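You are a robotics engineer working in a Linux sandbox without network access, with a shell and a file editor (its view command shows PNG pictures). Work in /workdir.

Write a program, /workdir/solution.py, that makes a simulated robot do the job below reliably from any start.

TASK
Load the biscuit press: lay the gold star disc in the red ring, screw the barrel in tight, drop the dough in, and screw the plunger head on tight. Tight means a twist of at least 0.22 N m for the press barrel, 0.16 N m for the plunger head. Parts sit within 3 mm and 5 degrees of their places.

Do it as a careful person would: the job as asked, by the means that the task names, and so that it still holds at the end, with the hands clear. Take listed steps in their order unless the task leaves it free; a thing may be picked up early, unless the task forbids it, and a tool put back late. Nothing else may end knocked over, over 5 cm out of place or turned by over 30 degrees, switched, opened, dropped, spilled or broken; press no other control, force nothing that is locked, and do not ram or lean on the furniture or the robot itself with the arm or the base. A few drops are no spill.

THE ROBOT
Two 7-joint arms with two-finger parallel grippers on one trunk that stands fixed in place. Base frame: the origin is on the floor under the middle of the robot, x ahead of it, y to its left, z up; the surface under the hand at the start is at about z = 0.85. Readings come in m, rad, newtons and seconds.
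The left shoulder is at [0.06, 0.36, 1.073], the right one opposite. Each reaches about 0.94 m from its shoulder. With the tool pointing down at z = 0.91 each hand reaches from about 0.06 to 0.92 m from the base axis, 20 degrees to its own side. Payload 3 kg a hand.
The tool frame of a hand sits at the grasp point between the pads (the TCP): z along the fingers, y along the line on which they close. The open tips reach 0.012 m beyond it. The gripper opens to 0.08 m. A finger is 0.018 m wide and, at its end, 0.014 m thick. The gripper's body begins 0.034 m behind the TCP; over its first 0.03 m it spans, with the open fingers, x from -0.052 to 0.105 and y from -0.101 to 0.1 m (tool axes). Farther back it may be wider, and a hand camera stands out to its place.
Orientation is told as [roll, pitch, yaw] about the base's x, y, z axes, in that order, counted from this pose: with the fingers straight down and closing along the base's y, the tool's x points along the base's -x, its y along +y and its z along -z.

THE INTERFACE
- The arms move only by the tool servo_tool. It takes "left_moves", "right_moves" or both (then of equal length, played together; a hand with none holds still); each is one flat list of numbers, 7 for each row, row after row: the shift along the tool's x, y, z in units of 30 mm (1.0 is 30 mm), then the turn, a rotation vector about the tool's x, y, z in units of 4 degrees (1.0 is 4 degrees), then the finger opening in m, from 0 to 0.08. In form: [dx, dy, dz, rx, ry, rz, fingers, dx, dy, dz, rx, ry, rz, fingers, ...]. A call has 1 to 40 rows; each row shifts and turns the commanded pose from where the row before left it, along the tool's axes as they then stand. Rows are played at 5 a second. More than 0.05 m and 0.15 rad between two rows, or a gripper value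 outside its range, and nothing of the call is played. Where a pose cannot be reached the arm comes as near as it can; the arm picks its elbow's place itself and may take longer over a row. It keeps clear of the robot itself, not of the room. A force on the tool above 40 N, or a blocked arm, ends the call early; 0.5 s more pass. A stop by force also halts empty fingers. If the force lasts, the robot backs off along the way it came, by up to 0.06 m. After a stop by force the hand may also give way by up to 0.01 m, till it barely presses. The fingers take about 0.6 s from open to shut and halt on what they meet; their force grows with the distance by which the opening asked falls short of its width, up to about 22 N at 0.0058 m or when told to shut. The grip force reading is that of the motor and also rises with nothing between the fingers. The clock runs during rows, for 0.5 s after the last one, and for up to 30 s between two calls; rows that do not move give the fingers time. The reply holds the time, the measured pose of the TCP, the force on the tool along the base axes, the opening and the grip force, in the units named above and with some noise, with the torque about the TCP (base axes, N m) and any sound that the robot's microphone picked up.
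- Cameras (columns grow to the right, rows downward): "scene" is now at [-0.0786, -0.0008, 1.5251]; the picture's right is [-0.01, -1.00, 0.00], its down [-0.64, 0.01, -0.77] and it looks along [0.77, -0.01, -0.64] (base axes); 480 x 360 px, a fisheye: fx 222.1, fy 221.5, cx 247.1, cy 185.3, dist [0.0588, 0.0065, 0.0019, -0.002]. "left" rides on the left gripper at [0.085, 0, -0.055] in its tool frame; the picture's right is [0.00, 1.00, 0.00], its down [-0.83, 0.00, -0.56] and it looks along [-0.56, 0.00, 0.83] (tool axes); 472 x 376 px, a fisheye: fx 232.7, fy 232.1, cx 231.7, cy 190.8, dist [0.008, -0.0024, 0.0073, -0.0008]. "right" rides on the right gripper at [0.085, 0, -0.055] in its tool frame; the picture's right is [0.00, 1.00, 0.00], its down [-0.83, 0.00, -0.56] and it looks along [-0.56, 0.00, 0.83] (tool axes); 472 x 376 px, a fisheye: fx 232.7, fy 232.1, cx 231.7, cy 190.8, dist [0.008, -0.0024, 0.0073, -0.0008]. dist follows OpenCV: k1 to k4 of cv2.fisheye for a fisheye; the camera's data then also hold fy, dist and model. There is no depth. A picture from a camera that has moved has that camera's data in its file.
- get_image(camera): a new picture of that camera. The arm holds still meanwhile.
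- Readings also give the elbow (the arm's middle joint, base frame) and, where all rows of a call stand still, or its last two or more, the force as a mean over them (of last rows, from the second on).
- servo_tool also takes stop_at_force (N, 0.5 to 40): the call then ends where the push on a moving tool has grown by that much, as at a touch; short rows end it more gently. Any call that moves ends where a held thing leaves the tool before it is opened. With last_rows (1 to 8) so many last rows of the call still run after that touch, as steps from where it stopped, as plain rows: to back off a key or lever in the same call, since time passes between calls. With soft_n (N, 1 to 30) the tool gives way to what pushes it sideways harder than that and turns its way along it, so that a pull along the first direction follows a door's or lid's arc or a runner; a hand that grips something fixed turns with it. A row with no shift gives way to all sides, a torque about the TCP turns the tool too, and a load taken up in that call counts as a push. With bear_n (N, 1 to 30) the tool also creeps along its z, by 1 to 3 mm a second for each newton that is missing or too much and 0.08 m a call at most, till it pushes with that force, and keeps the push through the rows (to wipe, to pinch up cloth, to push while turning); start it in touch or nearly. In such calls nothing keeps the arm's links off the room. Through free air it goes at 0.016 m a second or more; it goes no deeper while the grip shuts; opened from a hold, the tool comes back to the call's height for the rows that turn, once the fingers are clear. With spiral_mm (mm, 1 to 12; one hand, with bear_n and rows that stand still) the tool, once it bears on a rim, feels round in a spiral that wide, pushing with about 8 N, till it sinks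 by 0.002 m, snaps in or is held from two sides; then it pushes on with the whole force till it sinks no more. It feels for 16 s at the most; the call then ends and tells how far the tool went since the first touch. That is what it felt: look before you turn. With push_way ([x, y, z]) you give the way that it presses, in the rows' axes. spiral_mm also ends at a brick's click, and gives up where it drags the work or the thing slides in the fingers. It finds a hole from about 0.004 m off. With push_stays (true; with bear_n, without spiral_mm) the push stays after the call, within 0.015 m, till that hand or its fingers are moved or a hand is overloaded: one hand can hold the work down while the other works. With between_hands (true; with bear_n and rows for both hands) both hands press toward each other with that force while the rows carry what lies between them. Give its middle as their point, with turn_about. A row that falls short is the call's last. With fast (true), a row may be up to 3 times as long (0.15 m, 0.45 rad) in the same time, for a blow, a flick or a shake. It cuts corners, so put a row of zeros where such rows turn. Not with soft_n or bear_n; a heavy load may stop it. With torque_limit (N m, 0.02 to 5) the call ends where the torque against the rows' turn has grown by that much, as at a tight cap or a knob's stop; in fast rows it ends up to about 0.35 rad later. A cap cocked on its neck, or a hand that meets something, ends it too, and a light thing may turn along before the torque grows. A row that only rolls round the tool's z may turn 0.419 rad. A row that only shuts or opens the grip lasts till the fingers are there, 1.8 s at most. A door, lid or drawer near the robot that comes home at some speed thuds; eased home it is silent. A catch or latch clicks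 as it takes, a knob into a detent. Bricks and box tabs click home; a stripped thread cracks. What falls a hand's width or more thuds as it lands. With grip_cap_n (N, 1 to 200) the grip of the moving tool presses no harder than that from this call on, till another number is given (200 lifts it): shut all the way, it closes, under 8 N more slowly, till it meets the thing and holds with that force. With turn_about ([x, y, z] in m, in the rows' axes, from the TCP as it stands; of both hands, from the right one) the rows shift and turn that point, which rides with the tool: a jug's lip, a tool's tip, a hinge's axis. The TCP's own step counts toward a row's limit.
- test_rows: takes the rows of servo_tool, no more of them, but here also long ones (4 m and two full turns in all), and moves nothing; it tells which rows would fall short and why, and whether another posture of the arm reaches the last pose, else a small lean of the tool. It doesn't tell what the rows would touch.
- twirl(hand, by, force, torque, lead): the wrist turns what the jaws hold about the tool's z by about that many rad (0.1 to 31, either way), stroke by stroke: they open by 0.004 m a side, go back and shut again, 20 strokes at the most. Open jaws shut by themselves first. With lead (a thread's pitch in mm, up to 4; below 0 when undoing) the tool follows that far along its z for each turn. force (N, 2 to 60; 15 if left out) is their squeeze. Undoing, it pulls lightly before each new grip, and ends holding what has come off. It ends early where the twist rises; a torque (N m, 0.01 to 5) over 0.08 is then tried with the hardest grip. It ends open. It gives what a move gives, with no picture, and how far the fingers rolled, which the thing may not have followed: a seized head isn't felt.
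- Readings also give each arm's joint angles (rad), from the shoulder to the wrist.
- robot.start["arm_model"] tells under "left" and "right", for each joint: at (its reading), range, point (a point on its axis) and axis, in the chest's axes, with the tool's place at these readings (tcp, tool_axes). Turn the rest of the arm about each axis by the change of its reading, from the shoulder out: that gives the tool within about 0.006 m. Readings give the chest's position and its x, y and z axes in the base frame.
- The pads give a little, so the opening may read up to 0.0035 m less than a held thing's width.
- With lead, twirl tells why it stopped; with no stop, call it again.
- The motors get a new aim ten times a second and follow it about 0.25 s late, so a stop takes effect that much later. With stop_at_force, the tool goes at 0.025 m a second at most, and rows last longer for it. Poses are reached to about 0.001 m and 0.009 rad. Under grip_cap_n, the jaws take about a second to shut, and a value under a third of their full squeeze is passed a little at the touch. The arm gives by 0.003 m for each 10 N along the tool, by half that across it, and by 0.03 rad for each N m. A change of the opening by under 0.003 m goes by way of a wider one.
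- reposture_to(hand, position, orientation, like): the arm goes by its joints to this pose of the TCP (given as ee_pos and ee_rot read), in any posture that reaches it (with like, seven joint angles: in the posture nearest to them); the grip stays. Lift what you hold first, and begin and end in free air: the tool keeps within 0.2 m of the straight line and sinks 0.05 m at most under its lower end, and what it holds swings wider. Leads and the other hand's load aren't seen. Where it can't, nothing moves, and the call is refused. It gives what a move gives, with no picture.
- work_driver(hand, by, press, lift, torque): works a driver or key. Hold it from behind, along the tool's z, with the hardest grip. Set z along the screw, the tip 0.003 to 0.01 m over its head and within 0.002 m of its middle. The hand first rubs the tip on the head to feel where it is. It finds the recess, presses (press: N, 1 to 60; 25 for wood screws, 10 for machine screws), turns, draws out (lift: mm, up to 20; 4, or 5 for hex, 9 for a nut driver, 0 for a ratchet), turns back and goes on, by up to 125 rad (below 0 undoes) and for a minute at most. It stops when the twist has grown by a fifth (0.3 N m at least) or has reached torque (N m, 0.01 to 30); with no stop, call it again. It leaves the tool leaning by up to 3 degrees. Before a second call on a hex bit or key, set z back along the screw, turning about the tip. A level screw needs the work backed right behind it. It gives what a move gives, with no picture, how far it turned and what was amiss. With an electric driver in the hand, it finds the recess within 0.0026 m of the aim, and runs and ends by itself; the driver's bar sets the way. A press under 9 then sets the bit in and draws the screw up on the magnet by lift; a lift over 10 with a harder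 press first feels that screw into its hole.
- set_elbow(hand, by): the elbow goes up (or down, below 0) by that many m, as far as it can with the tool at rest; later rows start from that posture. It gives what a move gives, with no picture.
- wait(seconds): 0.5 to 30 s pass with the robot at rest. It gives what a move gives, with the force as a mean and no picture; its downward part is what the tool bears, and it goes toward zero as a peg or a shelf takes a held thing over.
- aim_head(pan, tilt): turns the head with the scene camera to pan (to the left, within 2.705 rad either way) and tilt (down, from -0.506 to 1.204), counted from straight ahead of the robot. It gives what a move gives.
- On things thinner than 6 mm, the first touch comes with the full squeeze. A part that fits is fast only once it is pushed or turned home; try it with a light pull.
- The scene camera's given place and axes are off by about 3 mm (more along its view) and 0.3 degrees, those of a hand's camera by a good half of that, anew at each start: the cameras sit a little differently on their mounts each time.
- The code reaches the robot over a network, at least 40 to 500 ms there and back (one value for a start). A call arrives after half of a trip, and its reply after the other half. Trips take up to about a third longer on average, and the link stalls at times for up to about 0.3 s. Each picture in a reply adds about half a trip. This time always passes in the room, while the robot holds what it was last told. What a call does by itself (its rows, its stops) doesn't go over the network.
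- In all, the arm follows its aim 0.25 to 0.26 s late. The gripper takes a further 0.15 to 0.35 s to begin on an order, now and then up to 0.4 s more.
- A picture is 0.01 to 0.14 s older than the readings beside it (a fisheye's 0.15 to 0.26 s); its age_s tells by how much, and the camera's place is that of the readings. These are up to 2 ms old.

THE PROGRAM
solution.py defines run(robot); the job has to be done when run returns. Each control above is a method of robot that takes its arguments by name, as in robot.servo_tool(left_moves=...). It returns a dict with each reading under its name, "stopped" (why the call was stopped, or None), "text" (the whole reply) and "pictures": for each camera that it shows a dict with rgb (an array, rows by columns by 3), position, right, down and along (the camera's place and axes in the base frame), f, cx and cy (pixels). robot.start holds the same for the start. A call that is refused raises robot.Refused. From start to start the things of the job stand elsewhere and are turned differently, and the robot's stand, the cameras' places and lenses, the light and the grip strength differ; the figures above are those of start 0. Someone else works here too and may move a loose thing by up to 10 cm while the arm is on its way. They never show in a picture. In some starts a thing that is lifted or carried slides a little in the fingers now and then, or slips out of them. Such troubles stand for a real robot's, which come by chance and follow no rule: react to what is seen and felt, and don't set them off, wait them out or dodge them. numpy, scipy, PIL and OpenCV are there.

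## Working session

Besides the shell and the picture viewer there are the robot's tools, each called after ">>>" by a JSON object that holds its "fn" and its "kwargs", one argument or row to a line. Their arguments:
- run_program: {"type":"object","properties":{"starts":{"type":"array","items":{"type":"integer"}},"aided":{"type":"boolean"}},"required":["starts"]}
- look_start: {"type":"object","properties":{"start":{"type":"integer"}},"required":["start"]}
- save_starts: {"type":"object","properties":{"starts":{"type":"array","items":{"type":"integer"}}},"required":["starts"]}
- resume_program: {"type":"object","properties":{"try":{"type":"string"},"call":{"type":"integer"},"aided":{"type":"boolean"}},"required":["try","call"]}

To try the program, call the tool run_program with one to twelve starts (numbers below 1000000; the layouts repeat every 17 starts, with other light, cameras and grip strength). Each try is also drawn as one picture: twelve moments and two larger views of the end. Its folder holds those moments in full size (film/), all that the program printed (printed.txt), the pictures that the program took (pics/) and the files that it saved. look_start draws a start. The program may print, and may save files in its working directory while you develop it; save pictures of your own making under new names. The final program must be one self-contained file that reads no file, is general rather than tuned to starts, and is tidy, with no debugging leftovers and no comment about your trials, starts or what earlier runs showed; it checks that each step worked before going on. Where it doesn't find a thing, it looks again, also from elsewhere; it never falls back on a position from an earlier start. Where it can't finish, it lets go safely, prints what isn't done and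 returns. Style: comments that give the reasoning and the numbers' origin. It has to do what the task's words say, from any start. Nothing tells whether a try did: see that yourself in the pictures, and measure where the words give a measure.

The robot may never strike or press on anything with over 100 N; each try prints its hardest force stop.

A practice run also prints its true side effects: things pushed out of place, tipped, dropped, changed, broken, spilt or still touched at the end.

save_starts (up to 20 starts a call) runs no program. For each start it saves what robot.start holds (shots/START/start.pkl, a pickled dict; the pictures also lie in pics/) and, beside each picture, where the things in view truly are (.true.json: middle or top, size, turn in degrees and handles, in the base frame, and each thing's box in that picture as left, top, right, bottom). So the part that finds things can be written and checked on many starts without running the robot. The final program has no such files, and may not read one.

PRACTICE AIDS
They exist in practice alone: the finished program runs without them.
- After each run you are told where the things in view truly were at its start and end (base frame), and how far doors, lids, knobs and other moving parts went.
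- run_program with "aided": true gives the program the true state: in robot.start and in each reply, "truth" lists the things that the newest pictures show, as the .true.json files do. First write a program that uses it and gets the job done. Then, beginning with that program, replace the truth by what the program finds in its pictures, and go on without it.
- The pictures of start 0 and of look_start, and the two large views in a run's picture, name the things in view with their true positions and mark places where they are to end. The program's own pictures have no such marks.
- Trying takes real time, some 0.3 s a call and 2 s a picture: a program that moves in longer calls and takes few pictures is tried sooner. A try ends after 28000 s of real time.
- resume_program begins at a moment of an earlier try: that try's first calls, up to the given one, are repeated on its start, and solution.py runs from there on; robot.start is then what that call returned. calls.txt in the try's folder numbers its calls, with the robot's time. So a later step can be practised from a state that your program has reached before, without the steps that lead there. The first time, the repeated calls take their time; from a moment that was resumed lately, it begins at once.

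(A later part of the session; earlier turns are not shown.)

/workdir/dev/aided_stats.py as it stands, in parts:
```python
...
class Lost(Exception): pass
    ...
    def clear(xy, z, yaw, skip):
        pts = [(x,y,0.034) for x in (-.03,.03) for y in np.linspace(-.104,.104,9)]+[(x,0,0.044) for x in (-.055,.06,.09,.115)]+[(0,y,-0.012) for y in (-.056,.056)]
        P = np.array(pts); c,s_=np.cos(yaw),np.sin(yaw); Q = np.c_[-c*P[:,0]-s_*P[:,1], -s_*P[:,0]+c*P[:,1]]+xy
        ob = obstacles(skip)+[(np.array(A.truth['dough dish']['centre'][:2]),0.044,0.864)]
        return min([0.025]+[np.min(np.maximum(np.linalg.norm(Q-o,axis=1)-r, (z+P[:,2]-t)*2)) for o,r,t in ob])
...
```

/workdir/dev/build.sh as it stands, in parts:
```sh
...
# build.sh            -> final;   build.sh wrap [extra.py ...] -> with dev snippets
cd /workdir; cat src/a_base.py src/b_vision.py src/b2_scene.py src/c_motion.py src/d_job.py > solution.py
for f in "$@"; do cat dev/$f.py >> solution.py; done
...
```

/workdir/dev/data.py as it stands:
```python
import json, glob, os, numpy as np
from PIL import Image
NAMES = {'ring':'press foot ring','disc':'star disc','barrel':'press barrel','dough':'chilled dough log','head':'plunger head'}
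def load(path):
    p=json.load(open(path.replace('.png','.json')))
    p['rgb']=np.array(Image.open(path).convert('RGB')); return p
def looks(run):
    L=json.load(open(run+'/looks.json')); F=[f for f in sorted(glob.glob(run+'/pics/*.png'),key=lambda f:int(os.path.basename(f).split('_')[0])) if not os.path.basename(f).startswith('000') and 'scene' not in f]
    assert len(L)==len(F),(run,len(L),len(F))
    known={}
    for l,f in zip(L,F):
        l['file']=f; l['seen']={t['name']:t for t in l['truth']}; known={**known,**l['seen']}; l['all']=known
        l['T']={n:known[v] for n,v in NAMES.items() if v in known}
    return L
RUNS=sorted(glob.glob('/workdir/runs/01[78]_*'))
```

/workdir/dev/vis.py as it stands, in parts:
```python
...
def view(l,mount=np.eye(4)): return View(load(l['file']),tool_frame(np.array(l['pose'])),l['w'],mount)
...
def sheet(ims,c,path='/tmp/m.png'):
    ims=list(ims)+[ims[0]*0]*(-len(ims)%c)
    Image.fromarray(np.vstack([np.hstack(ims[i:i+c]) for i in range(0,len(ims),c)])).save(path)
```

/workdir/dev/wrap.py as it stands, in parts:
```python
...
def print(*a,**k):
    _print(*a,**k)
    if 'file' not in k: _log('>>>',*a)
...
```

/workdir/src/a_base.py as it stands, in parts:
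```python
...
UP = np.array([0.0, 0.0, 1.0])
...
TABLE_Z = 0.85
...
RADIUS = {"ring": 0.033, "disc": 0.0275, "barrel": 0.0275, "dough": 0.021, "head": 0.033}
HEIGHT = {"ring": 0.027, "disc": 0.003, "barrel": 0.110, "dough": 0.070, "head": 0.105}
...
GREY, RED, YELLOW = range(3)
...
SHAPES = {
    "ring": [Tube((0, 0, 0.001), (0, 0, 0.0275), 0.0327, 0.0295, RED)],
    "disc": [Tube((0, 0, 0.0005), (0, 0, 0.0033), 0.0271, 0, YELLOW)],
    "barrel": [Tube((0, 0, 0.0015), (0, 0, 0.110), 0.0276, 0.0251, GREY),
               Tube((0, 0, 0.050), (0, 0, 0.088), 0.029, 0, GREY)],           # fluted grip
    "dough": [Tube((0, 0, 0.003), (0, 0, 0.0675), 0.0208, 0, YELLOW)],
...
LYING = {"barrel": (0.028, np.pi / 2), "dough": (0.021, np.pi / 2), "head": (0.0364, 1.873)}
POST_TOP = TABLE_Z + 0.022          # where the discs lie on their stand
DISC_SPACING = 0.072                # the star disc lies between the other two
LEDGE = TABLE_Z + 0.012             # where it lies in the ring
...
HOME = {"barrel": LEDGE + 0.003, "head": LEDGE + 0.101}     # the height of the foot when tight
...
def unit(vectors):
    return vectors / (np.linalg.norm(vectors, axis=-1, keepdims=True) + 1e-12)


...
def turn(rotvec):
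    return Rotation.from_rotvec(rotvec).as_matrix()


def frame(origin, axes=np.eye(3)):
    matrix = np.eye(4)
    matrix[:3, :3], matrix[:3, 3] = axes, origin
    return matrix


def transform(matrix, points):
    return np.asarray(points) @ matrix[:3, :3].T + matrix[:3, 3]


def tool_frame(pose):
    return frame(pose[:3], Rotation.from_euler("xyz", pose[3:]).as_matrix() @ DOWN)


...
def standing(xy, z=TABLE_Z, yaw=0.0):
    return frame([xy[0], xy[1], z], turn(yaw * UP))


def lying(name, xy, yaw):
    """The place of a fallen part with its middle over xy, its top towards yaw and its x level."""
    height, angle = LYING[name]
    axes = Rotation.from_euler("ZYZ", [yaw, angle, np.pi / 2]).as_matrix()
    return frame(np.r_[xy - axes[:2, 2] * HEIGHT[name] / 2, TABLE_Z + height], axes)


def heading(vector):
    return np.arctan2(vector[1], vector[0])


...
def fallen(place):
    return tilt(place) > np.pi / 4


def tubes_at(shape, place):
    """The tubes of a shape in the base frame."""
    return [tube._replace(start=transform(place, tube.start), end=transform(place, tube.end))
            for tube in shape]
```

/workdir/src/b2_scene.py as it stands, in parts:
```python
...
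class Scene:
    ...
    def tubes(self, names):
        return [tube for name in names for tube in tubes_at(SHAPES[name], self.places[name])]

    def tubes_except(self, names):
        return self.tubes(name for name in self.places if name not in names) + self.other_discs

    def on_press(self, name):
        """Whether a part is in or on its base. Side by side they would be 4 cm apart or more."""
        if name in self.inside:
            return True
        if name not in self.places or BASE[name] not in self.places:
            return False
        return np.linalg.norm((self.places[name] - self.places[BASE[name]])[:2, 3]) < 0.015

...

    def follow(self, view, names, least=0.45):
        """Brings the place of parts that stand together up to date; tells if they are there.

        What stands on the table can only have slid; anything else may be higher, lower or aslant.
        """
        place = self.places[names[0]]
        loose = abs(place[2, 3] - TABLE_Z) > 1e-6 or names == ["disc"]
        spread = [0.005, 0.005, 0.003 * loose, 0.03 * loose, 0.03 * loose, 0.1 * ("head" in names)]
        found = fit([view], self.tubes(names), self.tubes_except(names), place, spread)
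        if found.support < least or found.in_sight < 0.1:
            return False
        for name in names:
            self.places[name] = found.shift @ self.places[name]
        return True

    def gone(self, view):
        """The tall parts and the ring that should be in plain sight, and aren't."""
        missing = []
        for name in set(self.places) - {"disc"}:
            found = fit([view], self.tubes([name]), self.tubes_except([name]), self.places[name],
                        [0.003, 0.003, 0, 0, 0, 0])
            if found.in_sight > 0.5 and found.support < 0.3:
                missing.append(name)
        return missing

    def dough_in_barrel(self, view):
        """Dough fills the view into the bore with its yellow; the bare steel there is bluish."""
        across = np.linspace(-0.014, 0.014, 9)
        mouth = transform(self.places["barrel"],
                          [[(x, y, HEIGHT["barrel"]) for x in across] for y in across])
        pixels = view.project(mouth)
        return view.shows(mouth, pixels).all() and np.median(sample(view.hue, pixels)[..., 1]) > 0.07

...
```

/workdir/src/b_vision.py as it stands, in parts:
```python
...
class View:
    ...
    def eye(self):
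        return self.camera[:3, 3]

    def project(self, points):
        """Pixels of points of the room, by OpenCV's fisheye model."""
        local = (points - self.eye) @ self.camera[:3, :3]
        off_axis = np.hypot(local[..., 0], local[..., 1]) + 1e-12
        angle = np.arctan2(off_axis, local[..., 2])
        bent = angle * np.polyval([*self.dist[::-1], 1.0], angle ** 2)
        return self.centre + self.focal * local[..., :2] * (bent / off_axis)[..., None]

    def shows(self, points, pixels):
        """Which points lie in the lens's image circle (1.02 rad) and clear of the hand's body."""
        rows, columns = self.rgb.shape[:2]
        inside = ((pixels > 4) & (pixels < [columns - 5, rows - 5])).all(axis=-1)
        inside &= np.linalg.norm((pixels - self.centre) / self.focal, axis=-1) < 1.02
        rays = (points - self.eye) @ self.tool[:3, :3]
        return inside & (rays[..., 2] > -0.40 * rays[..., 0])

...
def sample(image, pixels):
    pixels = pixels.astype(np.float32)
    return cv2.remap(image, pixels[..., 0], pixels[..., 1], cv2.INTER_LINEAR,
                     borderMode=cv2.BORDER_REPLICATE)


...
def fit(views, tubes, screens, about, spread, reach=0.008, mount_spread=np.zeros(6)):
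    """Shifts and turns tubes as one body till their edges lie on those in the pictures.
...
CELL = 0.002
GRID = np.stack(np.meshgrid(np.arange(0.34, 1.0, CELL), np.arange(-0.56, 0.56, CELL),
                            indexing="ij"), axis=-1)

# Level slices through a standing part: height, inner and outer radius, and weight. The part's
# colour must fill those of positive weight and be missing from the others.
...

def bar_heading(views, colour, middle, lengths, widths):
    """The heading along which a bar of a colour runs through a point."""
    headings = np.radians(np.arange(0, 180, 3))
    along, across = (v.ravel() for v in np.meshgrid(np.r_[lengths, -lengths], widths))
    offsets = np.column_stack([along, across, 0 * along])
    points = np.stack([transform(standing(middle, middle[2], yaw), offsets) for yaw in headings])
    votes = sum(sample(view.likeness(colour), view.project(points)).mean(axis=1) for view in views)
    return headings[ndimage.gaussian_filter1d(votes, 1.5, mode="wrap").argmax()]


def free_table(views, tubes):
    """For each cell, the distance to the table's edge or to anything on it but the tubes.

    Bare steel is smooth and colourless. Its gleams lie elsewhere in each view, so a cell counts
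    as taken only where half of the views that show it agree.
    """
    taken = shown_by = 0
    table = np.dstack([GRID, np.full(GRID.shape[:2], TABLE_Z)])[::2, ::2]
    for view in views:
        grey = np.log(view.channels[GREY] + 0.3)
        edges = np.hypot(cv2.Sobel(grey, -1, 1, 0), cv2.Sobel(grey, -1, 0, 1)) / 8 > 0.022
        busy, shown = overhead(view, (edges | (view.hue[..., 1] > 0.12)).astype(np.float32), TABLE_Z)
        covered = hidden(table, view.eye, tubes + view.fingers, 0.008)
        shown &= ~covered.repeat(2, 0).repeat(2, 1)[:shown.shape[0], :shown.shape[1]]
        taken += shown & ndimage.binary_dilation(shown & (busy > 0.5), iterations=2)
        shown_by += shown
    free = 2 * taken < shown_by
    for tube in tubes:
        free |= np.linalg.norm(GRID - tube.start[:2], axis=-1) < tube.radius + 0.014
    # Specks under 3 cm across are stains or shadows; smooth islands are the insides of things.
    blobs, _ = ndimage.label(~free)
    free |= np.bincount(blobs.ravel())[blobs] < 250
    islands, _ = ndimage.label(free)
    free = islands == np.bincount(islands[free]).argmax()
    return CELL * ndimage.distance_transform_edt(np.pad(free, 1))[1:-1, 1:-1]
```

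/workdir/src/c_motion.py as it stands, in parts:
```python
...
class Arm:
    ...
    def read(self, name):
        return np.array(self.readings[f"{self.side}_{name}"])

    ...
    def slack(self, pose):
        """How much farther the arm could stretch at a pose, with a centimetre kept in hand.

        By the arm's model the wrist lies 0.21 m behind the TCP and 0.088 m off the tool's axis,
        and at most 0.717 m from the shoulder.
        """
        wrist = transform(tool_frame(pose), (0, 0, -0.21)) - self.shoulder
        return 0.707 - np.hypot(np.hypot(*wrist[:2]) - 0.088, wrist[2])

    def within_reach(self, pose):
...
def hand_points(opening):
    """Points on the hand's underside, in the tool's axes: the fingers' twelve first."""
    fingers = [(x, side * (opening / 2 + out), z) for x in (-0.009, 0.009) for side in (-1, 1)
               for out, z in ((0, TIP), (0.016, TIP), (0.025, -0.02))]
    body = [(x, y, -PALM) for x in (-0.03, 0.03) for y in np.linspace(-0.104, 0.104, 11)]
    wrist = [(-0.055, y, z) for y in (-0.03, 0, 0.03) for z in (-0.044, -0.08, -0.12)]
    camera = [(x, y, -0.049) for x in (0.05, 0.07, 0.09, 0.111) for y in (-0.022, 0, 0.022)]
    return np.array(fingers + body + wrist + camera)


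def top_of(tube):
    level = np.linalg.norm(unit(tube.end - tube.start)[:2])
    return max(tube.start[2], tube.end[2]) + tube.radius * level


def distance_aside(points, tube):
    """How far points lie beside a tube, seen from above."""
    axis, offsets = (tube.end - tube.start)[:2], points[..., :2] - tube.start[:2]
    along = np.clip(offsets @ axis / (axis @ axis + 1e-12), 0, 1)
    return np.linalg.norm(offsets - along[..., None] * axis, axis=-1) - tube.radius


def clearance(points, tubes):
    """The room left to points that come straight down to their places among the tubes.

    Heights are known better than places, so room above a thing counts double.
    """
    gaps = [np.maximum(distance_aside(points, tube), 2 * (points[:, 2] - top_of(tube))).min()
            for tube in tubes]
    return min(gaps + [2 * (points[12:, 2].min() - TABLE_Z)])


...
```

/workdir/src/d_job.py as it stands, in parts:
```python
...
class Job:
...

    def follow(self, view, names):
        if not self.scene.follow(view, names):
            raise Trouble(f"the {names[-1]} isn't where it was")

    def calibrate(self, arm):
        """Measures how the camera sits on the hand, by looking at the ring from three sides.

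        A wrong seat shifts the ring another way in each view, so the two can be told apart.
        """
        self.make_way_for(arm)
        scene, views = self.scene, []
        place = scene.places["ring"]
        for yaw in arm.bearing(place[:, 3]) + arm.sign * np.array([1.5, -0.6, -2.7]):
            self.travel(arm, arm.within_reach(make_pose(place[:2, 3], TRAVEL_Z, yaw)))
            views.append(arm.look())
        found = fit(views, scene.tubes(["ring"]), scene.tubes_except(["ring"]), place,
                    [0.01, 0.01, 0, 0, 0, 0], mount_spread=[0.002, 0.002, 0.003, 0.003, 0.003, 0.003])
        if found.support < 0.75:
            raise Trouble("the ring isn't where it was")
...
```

```bash
cd /workdir; python - <<'E'
p='src/b_vision.py'; s=open(p).read()
a=s.index("# Level slices through a standing part"); b=s.index("def bar_heading")
s=s[:a]+'''HEADINGS = np.radians(np.arange(0, 360, 7.5))


def band(inner, outer):
    return lambda x, y: (inner <= np.hypot(x, y)) & (np.hypot(x, y) <= outer)


def bar(middle, length, width):
    return lambda x, y: (np.abs(x - middle) <= length / 2) & (np.abs(y) <= width / 2)


# Level slices through a part, standing and fallen: height, shape and weight. The part's colour
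# must fill those of positive weight and be missing from the others.
COLOUR = {"ring": "red", "head": "red", "dough": "tan", "disc": "gold"}
STANDING_SLICES = {
    "ring": [(0.026, band(0.028, 0.033), 0.6), (0.008, band(0.025, 0.032), 0.4),
             (0.027, band(0.037, 0.043), -0.5)],
    "head": [(0.018, band(0.010, 0.030), 0.5), (0.099, band(0, 0.006), 0.5),
             (0.018, band(0.037, 0.043), -0.3)],
    "dough": [(0.066, band(0, 0.018), 0.6), (0.015, band(0, 0.018), 0.4),
              (0.070, band(0.025, 0.031), -0.8)],
    "disc": [(0.003, band(0.014, 0.025), 1.0), (0.003, band(0.030, 0.036), -0.8)],
}
FALLEN_SLICES = {
    "head": [(0.008, bar(0.044, 0.008, 0.054), 0.5), (0.060, bar(-0.033, 0.010, 0.032), 0.5),
             (0.010, bar(0.016, 0.024, 0.060), -0.3)],
    "dough": [(0.021, bar(0, 0.062, 0.034), 1.0)],
}


def cells_at(z):
    return np.dstack([GRID, np.full(GRID.shape[:2], z)])


def overhead(view, image, z):
    """An image laid out on GRID at the height z, and which cells of it the view shows."""
    points = cells_at(z)
    pixels = view.project(points)
    return sample(image, pixels), view.shows(points, pixels)


def mean_over(layer, shape, yaw=0.0):
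    """For each cell, a layer's mean over a shape round it, turned by the yaw."""
    x, y = CELL * np.mgrid[-35:36, -35:36]
    kernel = shape(x * np.cos(yaw) + y * np.sin(yaw), y * np.cos(yaw) - x * np.sin(yaw))
    return cv2.filter2D(layer.astype(np.float32), -1, kernel / kernel.sum())


def colour_scores(view, name, slices, foot, yaws):
    """For each yaw and cell, how well the part's colour fits the slices (about 1 at best)."""
    likeness, scores = view.likeness(COLOUR[name]), 0.0
    for height, shape, weight in slices:
        layer, shown = overhead(view, likeness, foot + height)
        layer = np.where(shown, layer, weight < 0)
        scores += weight * np.stack([mean_over(layer, shape, yaw) for yaw in yaws])
    return scores


def standing_barrel_score(view, foot):
    """The barrel is grey on grey: only its rim stands out, lighter than the bore all round."""
    layer, shown = overhead(view, view.channels[GREY], foot + HEIGHT["barrel"])
    score = 0.0
    for angle in HEADINGS[::2]:
        way = np.array([np.cos(angle), np.sin(angle)]) / CELL
        bore, rim, beyond = (np.roll(layer, np.round(-radius * way).astype(int), (0, 1))
                             for radius in (0.0215, 0.0265, 0.032))
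        score += (np.clip((rim - bore) / 0.12, -1, 1)
                  + 0.5 * np.clip((rim - beyond) / 0.12, -0.3, 1)) / 36
    return score * (mean_over(shown, band(0, 0.032)) > 0.99)


def fallen_barrel_score(view, yaw):
    """A fallen barrel shows edges along both sides and across both ends, but few in between."""
    radius, length, grey = RADIUS["barrel"], HEIGHT["barrel"], view.channels[GREY]
    axis = np.array([np.cos(yaw), np.sin(yaw), 0.0])
    middles = cells_at(TABLE_Z + radius)[::2, ::2]

    def edge(outwards, across):
        points = middles + radius * outwards
        before, after = (view.project(points + step * across) for step in (-0.003, 0.003))
        contrast = np.minimum(np.abs(sample(grey, before) - sample(grey, after)) / 0.15, 1)
        return cv2.resize(contrast * view.shows(points, before), GRID.shape[1::-1])

    side = unit(np.cross(axis, view.eye - middles))
    sides = np.sqrt(edge(side, side) * edge(-side, side))
    hoops = np.mean([edge(turn(angle * axis) @ UP, axis) for angle in (-0.9, 0, 0.9)], axis=0)
    foot, top = (mean_over(hoops, bar(end * length / 2, 0.004, 0.004), yaw) for end in (-1, 1))
    return (0.8 * mean_over(sides, bar(0, length, 0.004), yaw) + 0.5 * np.sqrt(np.abs(foot * top))
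            - 0.8 * mean_over(hoops, bar(0, 0.7 * length, 0.004), yaw))


def fluting(view, place, first, last):
    """How much the barrel's wall is striped lengthwise between two heights, where it faces the eye."""
    facing = heading(transform(np.linalg.inv(place), view.eye))
    wall = transform(place, [[(0.0285 * np.cos(angle), 0.0285 * np.sin(angle), z)
                              for z in np.linspace(first, last, 8)]
                             for angle in facing + np.linspace(-0.8, 0.8, 33)])
    pixels = view.project(wall)
    around = (sample(view.channels[GREY], pixels) * view.shows(wall, pixels)).mean(axis=1)
    return np.median(np.abs(around[4:] - 2 * around[2:-2] + around[:-4]))


def peaks(scores):
    """Where the scores of the views peak: the four best as (score, yaw's index, xy).

    A part scores 0.75 or more in its two best views, and most other things stay under 0.6.
    """
    by_yaw = np.sort(scores, axis=0)[-2:].mean(axis=0)
    score = by_yaw.max(axis=0)
    cells = np.argwhere((score == ndimage.maximum_filter(score, size=15)) & (score > 0.6))
    return sorted(((score[i, j], by_yaw[:, i, j].argmax(), GRID[i, j]) for i, j in cells),
                  key=lambda peak: -peak[0])[:4]


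def standing_guesses(views, name, feet):
    """Places where a part may stand at one of these heights, each with its score."""
    for foot in feet:
        scores = [[standing_barrel_score(view, foot)] if name == "barrel" else
                  colour_scores(view, name, STANDING_SLICES[name], foot, [0.0]) for view in views]
        for score, _, xy in peaks(scores):
            yaw = 0.0
            if name == "head":
                yaw = bar_heading(views, "red", np.r_[xy, foot + 0.099],
                                  np.arange(0.008, 0.028, 0.004), [0])
            yield score, standing(xy, foot, yaw)


def fallen_guesses(views, name):
    """Places where a part may lie, each with its score. Only the head's ends differ in outline."""
    yaws = HEADINGS[::2] if name == "head" else HEADINGS[HEADINGS < np.pi]
    scores = [[fallen_barrel_score(view, yaw) for yaw in yaws] if name == "barrel" else
              colour_scores(view, name, FALLEN_SLICES[name], TABLE_Z, yaws) for view in views]
    for score, index, xy in peaks(scores):
        yield score, lying(name, xy, yaws[index])


'''+s[b:]
def rep(a,b,cnt=1):
    global s
    assert s.count(a)==cnt,(a,s.count(a)); s=s.replace(a,b)
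rep('''indexing="ij"), axis=-1)

HEADINGS''','''indexing="ij"), axis=-1)
HEADINGS''')
rep("table = np.dstack([GRID, np.full(GRID.shape[:2], TABLE_Z)])[::2, ::2]","table = cells_at(TABLE_Z)[::2, ::2]")
rep("free |= np.linalg.norm(GRID - tube.start[:2], axis=-1) < tube.radius + 0.014","free |= distance_aside(GRID, tube) < 0.014")
open(p,'w').write(s)
E
cat > dev/t_lying.py <<'E'
import sys; sys.path.insert(0,'/workdir/dev')
exec(open('/workdir/dev/vis.py').read())
import time
for run in sorted(glob.glob('/workdir/runs/022_*'))+['/workdir/runs/023_start27']:
  L=looks(run)
  groups=[i for i in range(len(L)-3) if all(l['tag'] in('run','survey') for l in L[i:i+4]) and [l['cam'] for l in L[i:i+4]]==['left']*2+['right']*2]
  V=lambda i:[view(l,np.eye(4) if l['mount'] is None else np.array(l['mount'])) for l in L[i:i+4]]
  for n in sys.argv[1:]:
    g=[i for i in groups if L[i+3]['T'][n]['tilt']>45]
    for i in g[:1]+g[-1:]:
            vs=V(i); t=L[i+3]['T'][n]; t0=time.time()
            G=list(fallen_guesses(vs,n))
            print(run[-12:],n,i,t['centre'],t['yaw'],'%.1fs'%(time.time()-t0))
            for sc,p in G:
                f=fit(vs,tubes_at(SHAPES[n],p),[],frame(transform(p,(0,0,HEIGHT[n]/2))),[.008,.008,0.003,0,0,.15],reach=0.008)
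                q=f.shift@p
                print('    score %.2f'%sc,'sup %.2f'%f.support,(transform(q,(0,0,HEIGHT[n]/2))-t['centre'])*1000,int(np.degrees(heading(q[:,2]))), np.array([[fluting(v,q,.062,.084),fluting(v,q,.026,.048)] for v in vs]).ravel()*100 if n=='barrel' and f.support>.35 else '')
E
(python dev/t_lying.py barrel  > /tmp/o1 & python dev/t_lying.py head dough > /tmp/o2; wait); cat /tmp/o1; echo; cat /tmp/o2
```

```text
/022_start10 barrel 26 [0.762, -0.114, 0.878] 5.0 12.7s
    score 0.82 sup 0.37 [-3.8  -3.34 -5.19] 92 [4.87 3.01 4.02 2.12 4.43 5.34 4.01 5.89]
    score 0.74 sup 0.29 [110.88 412.54  -7.87] 1 
    score 0.73 sup 0.17 [105.03 316.92  -4.49] 3 
    score 0.73 sup 0.14 [ 39.61 419.31   1.1 ] 0 
/022_start10 barrel 38 [0.762, -0.114, 0.878] 5.0 24.9s
    score 0.82 sup 0.53 [ 1.48 -2.42 -2.07] 94 [6.75 3.15 4.85 3.41 5.7  3.83 4.45 4.96]
    score 0.81 sup 0.37 [-11.28  -4.38  -5.36] 85 [3.37 3.   3.42 1.39 5.27 5.95 4.43 4.85]
    score 0.77 sup 0.28 [111.21 413.04  -8.41] 1 
    score 0.74 sup 0.18 [104.75 317.25  -3.39] 2 
/022_start11 barrel 19 [0.642, -0.15, 0.878] -131.0 22.9s
    score 0.87 sup 0.54 [ 1.36 -0.76 -0.35] 139 [6.36 1.33 2.87 1.74 9.94 6.32 3.51 2.66]
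    score 0.77 sup 0.20 [356.31  75.28   3.43] 165 
    score 0.73 sup 0.20 [258.23 353.61  -0.52] 1 
    score 0.72 sup 0.19 [233.5  401.03  -6.1 ] 0 
/022_start11 barrel 32 [0.627, -0.169, 0.878] -130.0 21.8s
    score 0.90 sup 0.57 [ 0.87 -0.35  0.11] 140 [ 5.21  2.54  2.61  1.36 10.33  5.85  3.11  4.08]
    score 0.78 sup 0.17 [370.1   86.     3.95] 169 
    score 0.73 sup 0.20 [279.17 421.29  -6.9 ] 1 
    score 0.73 sup 0.20 [273.78 372.34  -0.43] 1 
s/022_start5 barrel 20 [0.584, -0.125, 0.878] -137.0 21.9s
    score 0.86 sup 0.47 [ 0.99 -0.34 -0.23] 133 [3.4  6.14 3.46 2.95 2.74 6.11 5.74 3.34]
    score 0.74 sup 0.18 [265.42 280.64   0.35] 0 
    score 0.72 sup 0.16 [236.62 280.94   0.15] 1 
    score 0.70 sup 0.16 [215.38 139.01  -0.92] -2 
s/022_start5 barrel 33 [0.584, -0.125, 0.878] -137.0 18.0s
    score 0.88 sup 0.48 [ 1.15 -0.55 -0.37] 133 [4.29 4.85 3.51 3.31 2.48 5.97 4.94 3.58]
    score 0.74 sup 0.17 [226.71 281.08  -0.44] 2 
    score 0.74 sup 0.17 [268.34 280.84  -0.37] 0 
    score 0.70 sup 0.16 [215.41 138.77  -1.23] -2 

/022_start10 head 16 [0.619, -0.133, 0.871] 166.0 4.5s
    score 1.00 sup 0.85 [-0.27  0.73 -0.1 ] -104 
    score 0.71 sup 0.21 [31.22 99.07  1.15] -112 
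    score 0.69 sup 0.12 [ 41.54 132.     4.39] 46 
    score 0.64 sup 0.13 [ 168.71 -217.32   -1.46] -48 
/022_start10 head 38 [0.617, -0.134, 0.871] 166.0 4.4s
    score 1.00 sup 0.90 [-0.4   0.54 -0.45] -104 
    score 0.67 sup 0.18 [37.05 90.52  2.08] -106 
    score 0.66 sup 0.11 [ 38.84 133.36  10.86] 31 
    score 0.64 sup 0.13 [ 171.06 -216.25   -1.68] -49 
s/022_start5 head 13 [0.706, -0.21, 0.871] 89.0 5.4s
    score 0.96 sup 0.83 [-1.71 -0.66  1.66] -2 
    score 0.66 sup 0.09 [-94.2  147.53   5.73] -44 
    score 0.66 sup 0.14 [  95.64 -276.78   -2.08] -43 
    score 0.65 sup 0.20 [-55.13  63.26   3.47] 110 
s/022_start5 head 33 [0.708, -0.215, 0.871] 88.0 8.5s
    score 0.96 sup 0.91 [-1.25 -0.54  0.89] -2 
    score 0.67 sup 0.14 [  93.25 -271.36   -1.68] -43 
    score 0.64 sup 0.11 [-83.47 164.02   3.15] -49 
    score 0.62 sup 0.15 [-53.88  81.03   3.82] 102 
/023_start27 head 90 [0.523, -0.391, 0.871] 32.0 10.4s
    score 0.90 sup 0.94 [-0.27  1.78  2.11] -58 
    score 0.65 sup 0.09 [271.39  62.11  -0.35] -37 
    score 0.63 sup 0.11 [139.39 334.17   7.75] -51 
/023_start27 head 96 [0.523, -0.391, 0.871] 32.0 9.8s
    score 0.67 sup 0.11 [157.69 342.44   4.76] -70 
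    score 0.66 sup 0.97 [0.03 1.5  1.28] -57 
/023_start27 dough 42 [0.609, 0.001, 0.871] 28.0 4.0s
    score 1.00 sup 0.81 [ 0.07 -0.79  0.06] 118 
/023_start27 dough 96 [0.609, 0.001, 0.871] 28.0 4.0s
    score 1.00 sup 0.86 [-0.22 -0.09  0.54] 117 
```

```bash
cd /workdir; cat > /tmp/b.py <<'E'
import sys; sys.path.insert(0,'/workdir/dev')
exec(open('/workdir/dev/vis.py').read())
ims=[]
for run,i,h in (('022_start10',38,94-180),('022_start11',19,139-180),('022_start5',20,133)):
    L=looks('/workdir/runs/'+run); t=L[i+3]['T']['barrel']; q=lying('barrel',np.array(t['centre'][:2]),np.radians(h))
    for l in L[i:i+4]:
        v=view(l,np.array(l['mount']))
        facing = heading(transform(np.linalg.inv(q), v.eye))
        wall = transform(q, [[(0.028 * np.cos(a), 0.028 * np.sin(a), z) for z in np.linspace(0, .11, 111)] for a in facing + np.linspace(-0.9, 0.9, 51)])
        g=sample(v.channels[GREY],v.project(wall)); d=np.abs(g[:,4:]-g[:,:-4]).mean(0)
        print(run,np.array([d[78:92].max(),d[15:29].max(),d[55:92].mean(),d[15:52].mean()])*100)
        im=cv2.resize((np.clip(g/g.max(),0,1)*255).astype(np.uint8),(388,178)); 
        for k in range(len(d)-1): cv2.line(im,(int((k+2)*3.5),int(177-d[k]*400)),(int((k+3)*3.5),int(177-d[k+1]*400)),0)
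        ims.append(np.pad(im,4))
sheet(ims,4)
E
python /tmp/b.py
```

```text
022_start10 [3.5  2.73 2.91 1.25]
022_start10 [2.01 2.56 2.33 1.15]
022_start10 [8.01 3.41 4.26 1.44]
022_start10 [9.46 3.52 3.41 1.26]
022_start11 [4.1  2.29 2.86 0.81]
022_start11 [1.9  3.55 2.5  1.05]
022_start11 [7.17 2.62 4.12 1.11]
022_start11 [9.32 2.25 4.01 1.29]
022_start5 [9.31 0.98 3.44 0.8 ]
022_start5 [8.06 3.77 3.37 1.11]
022_start5 [9.19 1.42 3.06 1.19]
022_start5 [12.16  1.83  5.48  1.73]
```

View /tmp/m.png

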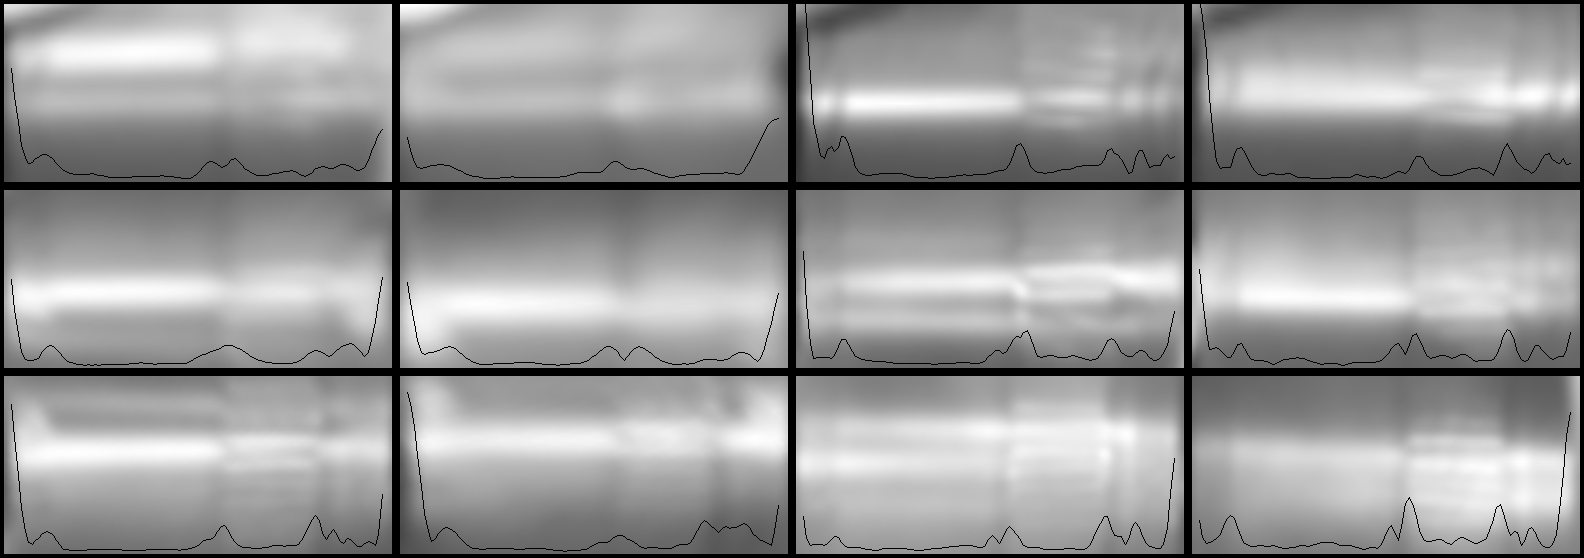

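```bash
cd /workdir; cp -r src /tmp/src_before_standup; python - <<'E'
def edit(p):
    global s,path
    if path: open(path,'w').write(s)
    path=p
    if p: s=open(p).read()
path=None
def rep(a,b,cnt=1):
    global s
    assert s.count(a)==cnt,(a,s.count(a)); s=s.replace(a,b)
def cut(a,b,new):
    global s
    i=s.index(a); j=s.index(b,i) if b else len(s); s=s[:i]+new+s[j:]

edit('src/b_vision.py')
cut("def fluting(","def peaks(",'''def upside_down(views, place):
    """Whether the barrel's ends are swapped: its lower half is plain, and its upper one banded."""
    banding = 0.0
    for view in views:
        facing = heading(transform(np.linalg.inv(place), view.eye))
        rim = circle("barrel", facing + np.linspace(-0.9, 0.9, 25))
        wall = transform(place, rim + np.linspace(0.015, 0.095, 41)[:, None, None] * UP)
        pixels = view.project(wall)
        grey = sample(view.channels[GREY], pixels)
        change = (np.abs(grey[2:] - grey[:-2]) * view.shows(wall, pixels)[1:-1]).mean(axis=1)
        banding += change[20:].sum() - change[:19].sum()
    return banding < 0


''')

edit('src/a_base.py')
rep('''def tubes_at(shape''','''def middle(name, place):
    return transform(place, HEIGHT[name] / 2 * UP)


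def circle(name, angles):
    """Points round a part's foot, in its own frame."""
    return RADIUS[name] * np.column_stack([np.cos(angles), np.sin(angles), 0 * angles])


def tubes_at(shape''')
s+='''

def top_of(tube):
    level = np.linalg.norm(unit(tube.end - tube.start)[:2])
    return max(tube.start[2], tube.end[2]) + tube.radius * level


def distance_aside(points, tube):
    """How far points lie beside a tube, seen from above."""
    axis, offsets = (tube.end - tube.start)[:2], points[..., :2] - tube.start[:2]
    along = np.clip(offsets @ axis / (axis @ axis + 1e-12), 0, 1)
    return np.linalg.norm(offsets - along[..., None] * axis, axis=-1) - tube.radius
'''

edit('src/c_motion.py')
cut("def top_of(","def clearance(","")
rep('''        wrist = transform(tool_frame(pose), (0, 0, -0.21)) - self.shoulder
        return 0.707 - np.hypot(np.hypot(*wrist[:2]) - 0.088, wrist[2])
''','''        x, y, z = transform(np.linalg.inv(tool_frame(pose)), self.shoulder)
        return 0.707 - np.hypot(np.hypot(x, y) - 0.088, z + 0.21)
''')
rep('''    return np.array(fingers + body + wrist + camera)''','''    # The arm's last joints may stand out to any side.
    joints = [(0.14 * np.cos(angle), 0.14 * np.sin(angle), -0.21) for angle in HEADINGS[::3]]
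    return np.array(fingers + body + wrist + camera + joints)''')

edit('src/b2_scene.py')
cut("    def follow(","    def gone(",'''    def follow(self, view, names):
        """Brings the place of parts that stand together up to date; tells if they are there.

        What stands on the table can only have slid; anything else may be higher, lower or aslant.
        """
        place = self.places[names[0]]
        loose = abs(place[2, 3] - TABLE_Z) > 1e-6 or names == ["disc"]
        spread = [0.005, 0.005, 0.003 * loose, 0.03 * loose, 0.03 * loose,
                  0.1 * ("head" in names or fallen(place))]
        found = fit([view], self.tubes(names), self.tubes_except(names), frame(place[:3, 3]), spread)
        # A fallen barrel shows no light rim, and its sides mirror the table.
        if found.support < (0.3 if fallen(place) else 0.45) or found.in_sight < 0.1:
            return False
        for name in names:
            self.places[name] = found.shift @ self.places[name]
        return True

''')
cut("    def dough_in_barrel(",None,'''    def star_is_covered(self, view):
        """From straight above, the star's hole shows the grey table, unless dough lies on it."""
        across = np.linspace(-0.002, 0.002, 5)
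        hole = np.array([[(x, y, 0) for x in across] for y in across]) + self.places["barrel"][:3, 3]
        return np.median(sample(view.hue, view.project(hole))[..., 1]) > 0.25

    def room_at(self, points):
        """How far points are from the nearest clutter or the table's edge, seen from above."""
        cells = (points[:, :2] - GRID[0, 0]) / CELL
        return ndimage.map_coordinates(self.free, cells.T, order=0)

    def best_guess(self, views, name, guesses):
        """The guess that the edges bear out best, as its merit (1 at best) and the fitted place."""
        merits = [(0.0, None)]
        for score, place in guesses:
            if name != "disc" and any(np.linalg.norm((other - place)[:2, 3]) < 0.03
                                      for other in self.places.values()):
                continue
            aslant = 0.05 * (name == "disc" or fallen(place))
            spread = [0.006, 0.006, 0.004, aslant, aslant, 0.2 * (name == "head" or fallen(place))]
            found = fit(views, tubes_at(SHAPES[name], place), self.tubes(self.places),
                        frame(middle(name, place)), spread)
            merits.append((score * found.support, found.shift @ place))
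        return max(merits, key=lambda pair: pair[0])

    def search(self, views, name, feet):
        """Notes where a part stands at about one of these heights, or else where it lies.

        A part's merit is mostly above 0.5, and that of anything else under 0.22.
        """
        merit, place = self.best_guess(views, name, standing_guesses(views, name, feet))
        if merit < 0.5 and name in LYING:
            merit, place = max((merit, place), self.best_guess(views, name, fallen_guesses(views, name)),
                               key=lambda pair: pair[0])
        if merit < 0.25:
            return
        if abs(place[2, 3] - TABLE_Z) < 0.004 and name != "disc":
            place[2, 3] = TABLE_Z
        if name == "barrel" and fallen(place) and upside_down(views, place):
            place = place @ frame(HEIGHT[name] * UP, np.diag([1, -1, -1]))
        self.places[name] = place

    def survey(self, views):
        """Finds all parts afresh, from the top of the press down; gives those that are missing."""
        places = self.places = {}

        def lifted(name):
            return name in places and not fallen(places[name]) and places[name][2, 3] > HOME[name] - 0.004

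        self.search(views, "head", [TABLE_Z, HOME["head"] + 0.005])
        if lifted("head"):
            places["barrel"] = standing(places["head"][:2, 3], HOME["barrel"])
        else:
            self.search(views, "barrel", [TABLE_Z, HOME["barrel"] + 0.005])
        if lifted("barrel"):
            places["ring"] = standing(places["barrel"][:2, 3])
            self.inside.add("disc")
        else:
            self.inside.clear()
            self.search(views, "ring", [TABLE_Z])
            self.search(views, "disc", [POST_TOP, LEDGE, TABLE_Z])
        if "dough" not in self.inside:
            self.search(views, "dough", [TABLE_Z])
        if "disc" in places and abs(places["disc"][2, 3] - POST_TOP) < 0.005 and not self.on_press("disc"):
            post = places["disc"][:3, 3]
            yaw = bar_heading(views, "wood", post - 0.01 * UP, np.arange(0.03, 0.1, 0.005),
                              np.arange(-0.028, 0.03, 0.008))
            stand = standing(post, POST_TOP, yaw)
            self.other_discs = [tube for side in (-1, 1) for tube in
                                tubes_at(SHAPES["disc"], stand @ frame([side * DISC_SPACING, 0, 0]))]
        self.free = free_table(views, self.tubes(set(places) - {"disc"}))
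        return [name for name in SHAPES if name not in places and name not in self.inside]
''')
edit(None)
E
sed -i 's/def bar_heading(views, colour, middle, lengths, widths)/def bar_heading(views, colour, point, lengths, widths)/; s/transform(standing(middle, middle\[2\], yaw), offsets)/transform(standing(point, point[2], yaw), offsets)/; s/^def bar(middle, length, width)/def bar(centre, length, width)/; s/np.abs(x - middle) <= length/np.abs(x - centre) <= length/' src/b_vision.py; grep -n "middle" src/b_vision.py
```

```text
59:        middle, spread = COLOURS[colour]
60:        return np.exp(-0.5 * (((self.hue - middle) / spread) ** 4).sum(axis=-1)).astype(np.float32)
115:    for middle, face_seen in ((tube.start, height < 0), (tube.end, height > length)):
118:        pieces.append((middle + tube.radius * radial[edge], around[edge], radial[edge]))
120:            found.append(Outline(middle + tube.bore * radial, around, radial, GREY))
319:    middles = cells_at(TABLE_Z + radius)[::2, ::2]
322:        points = middles + radius * outwards
327:    side = unit(np.cross(axis, view.eye - middles))
```

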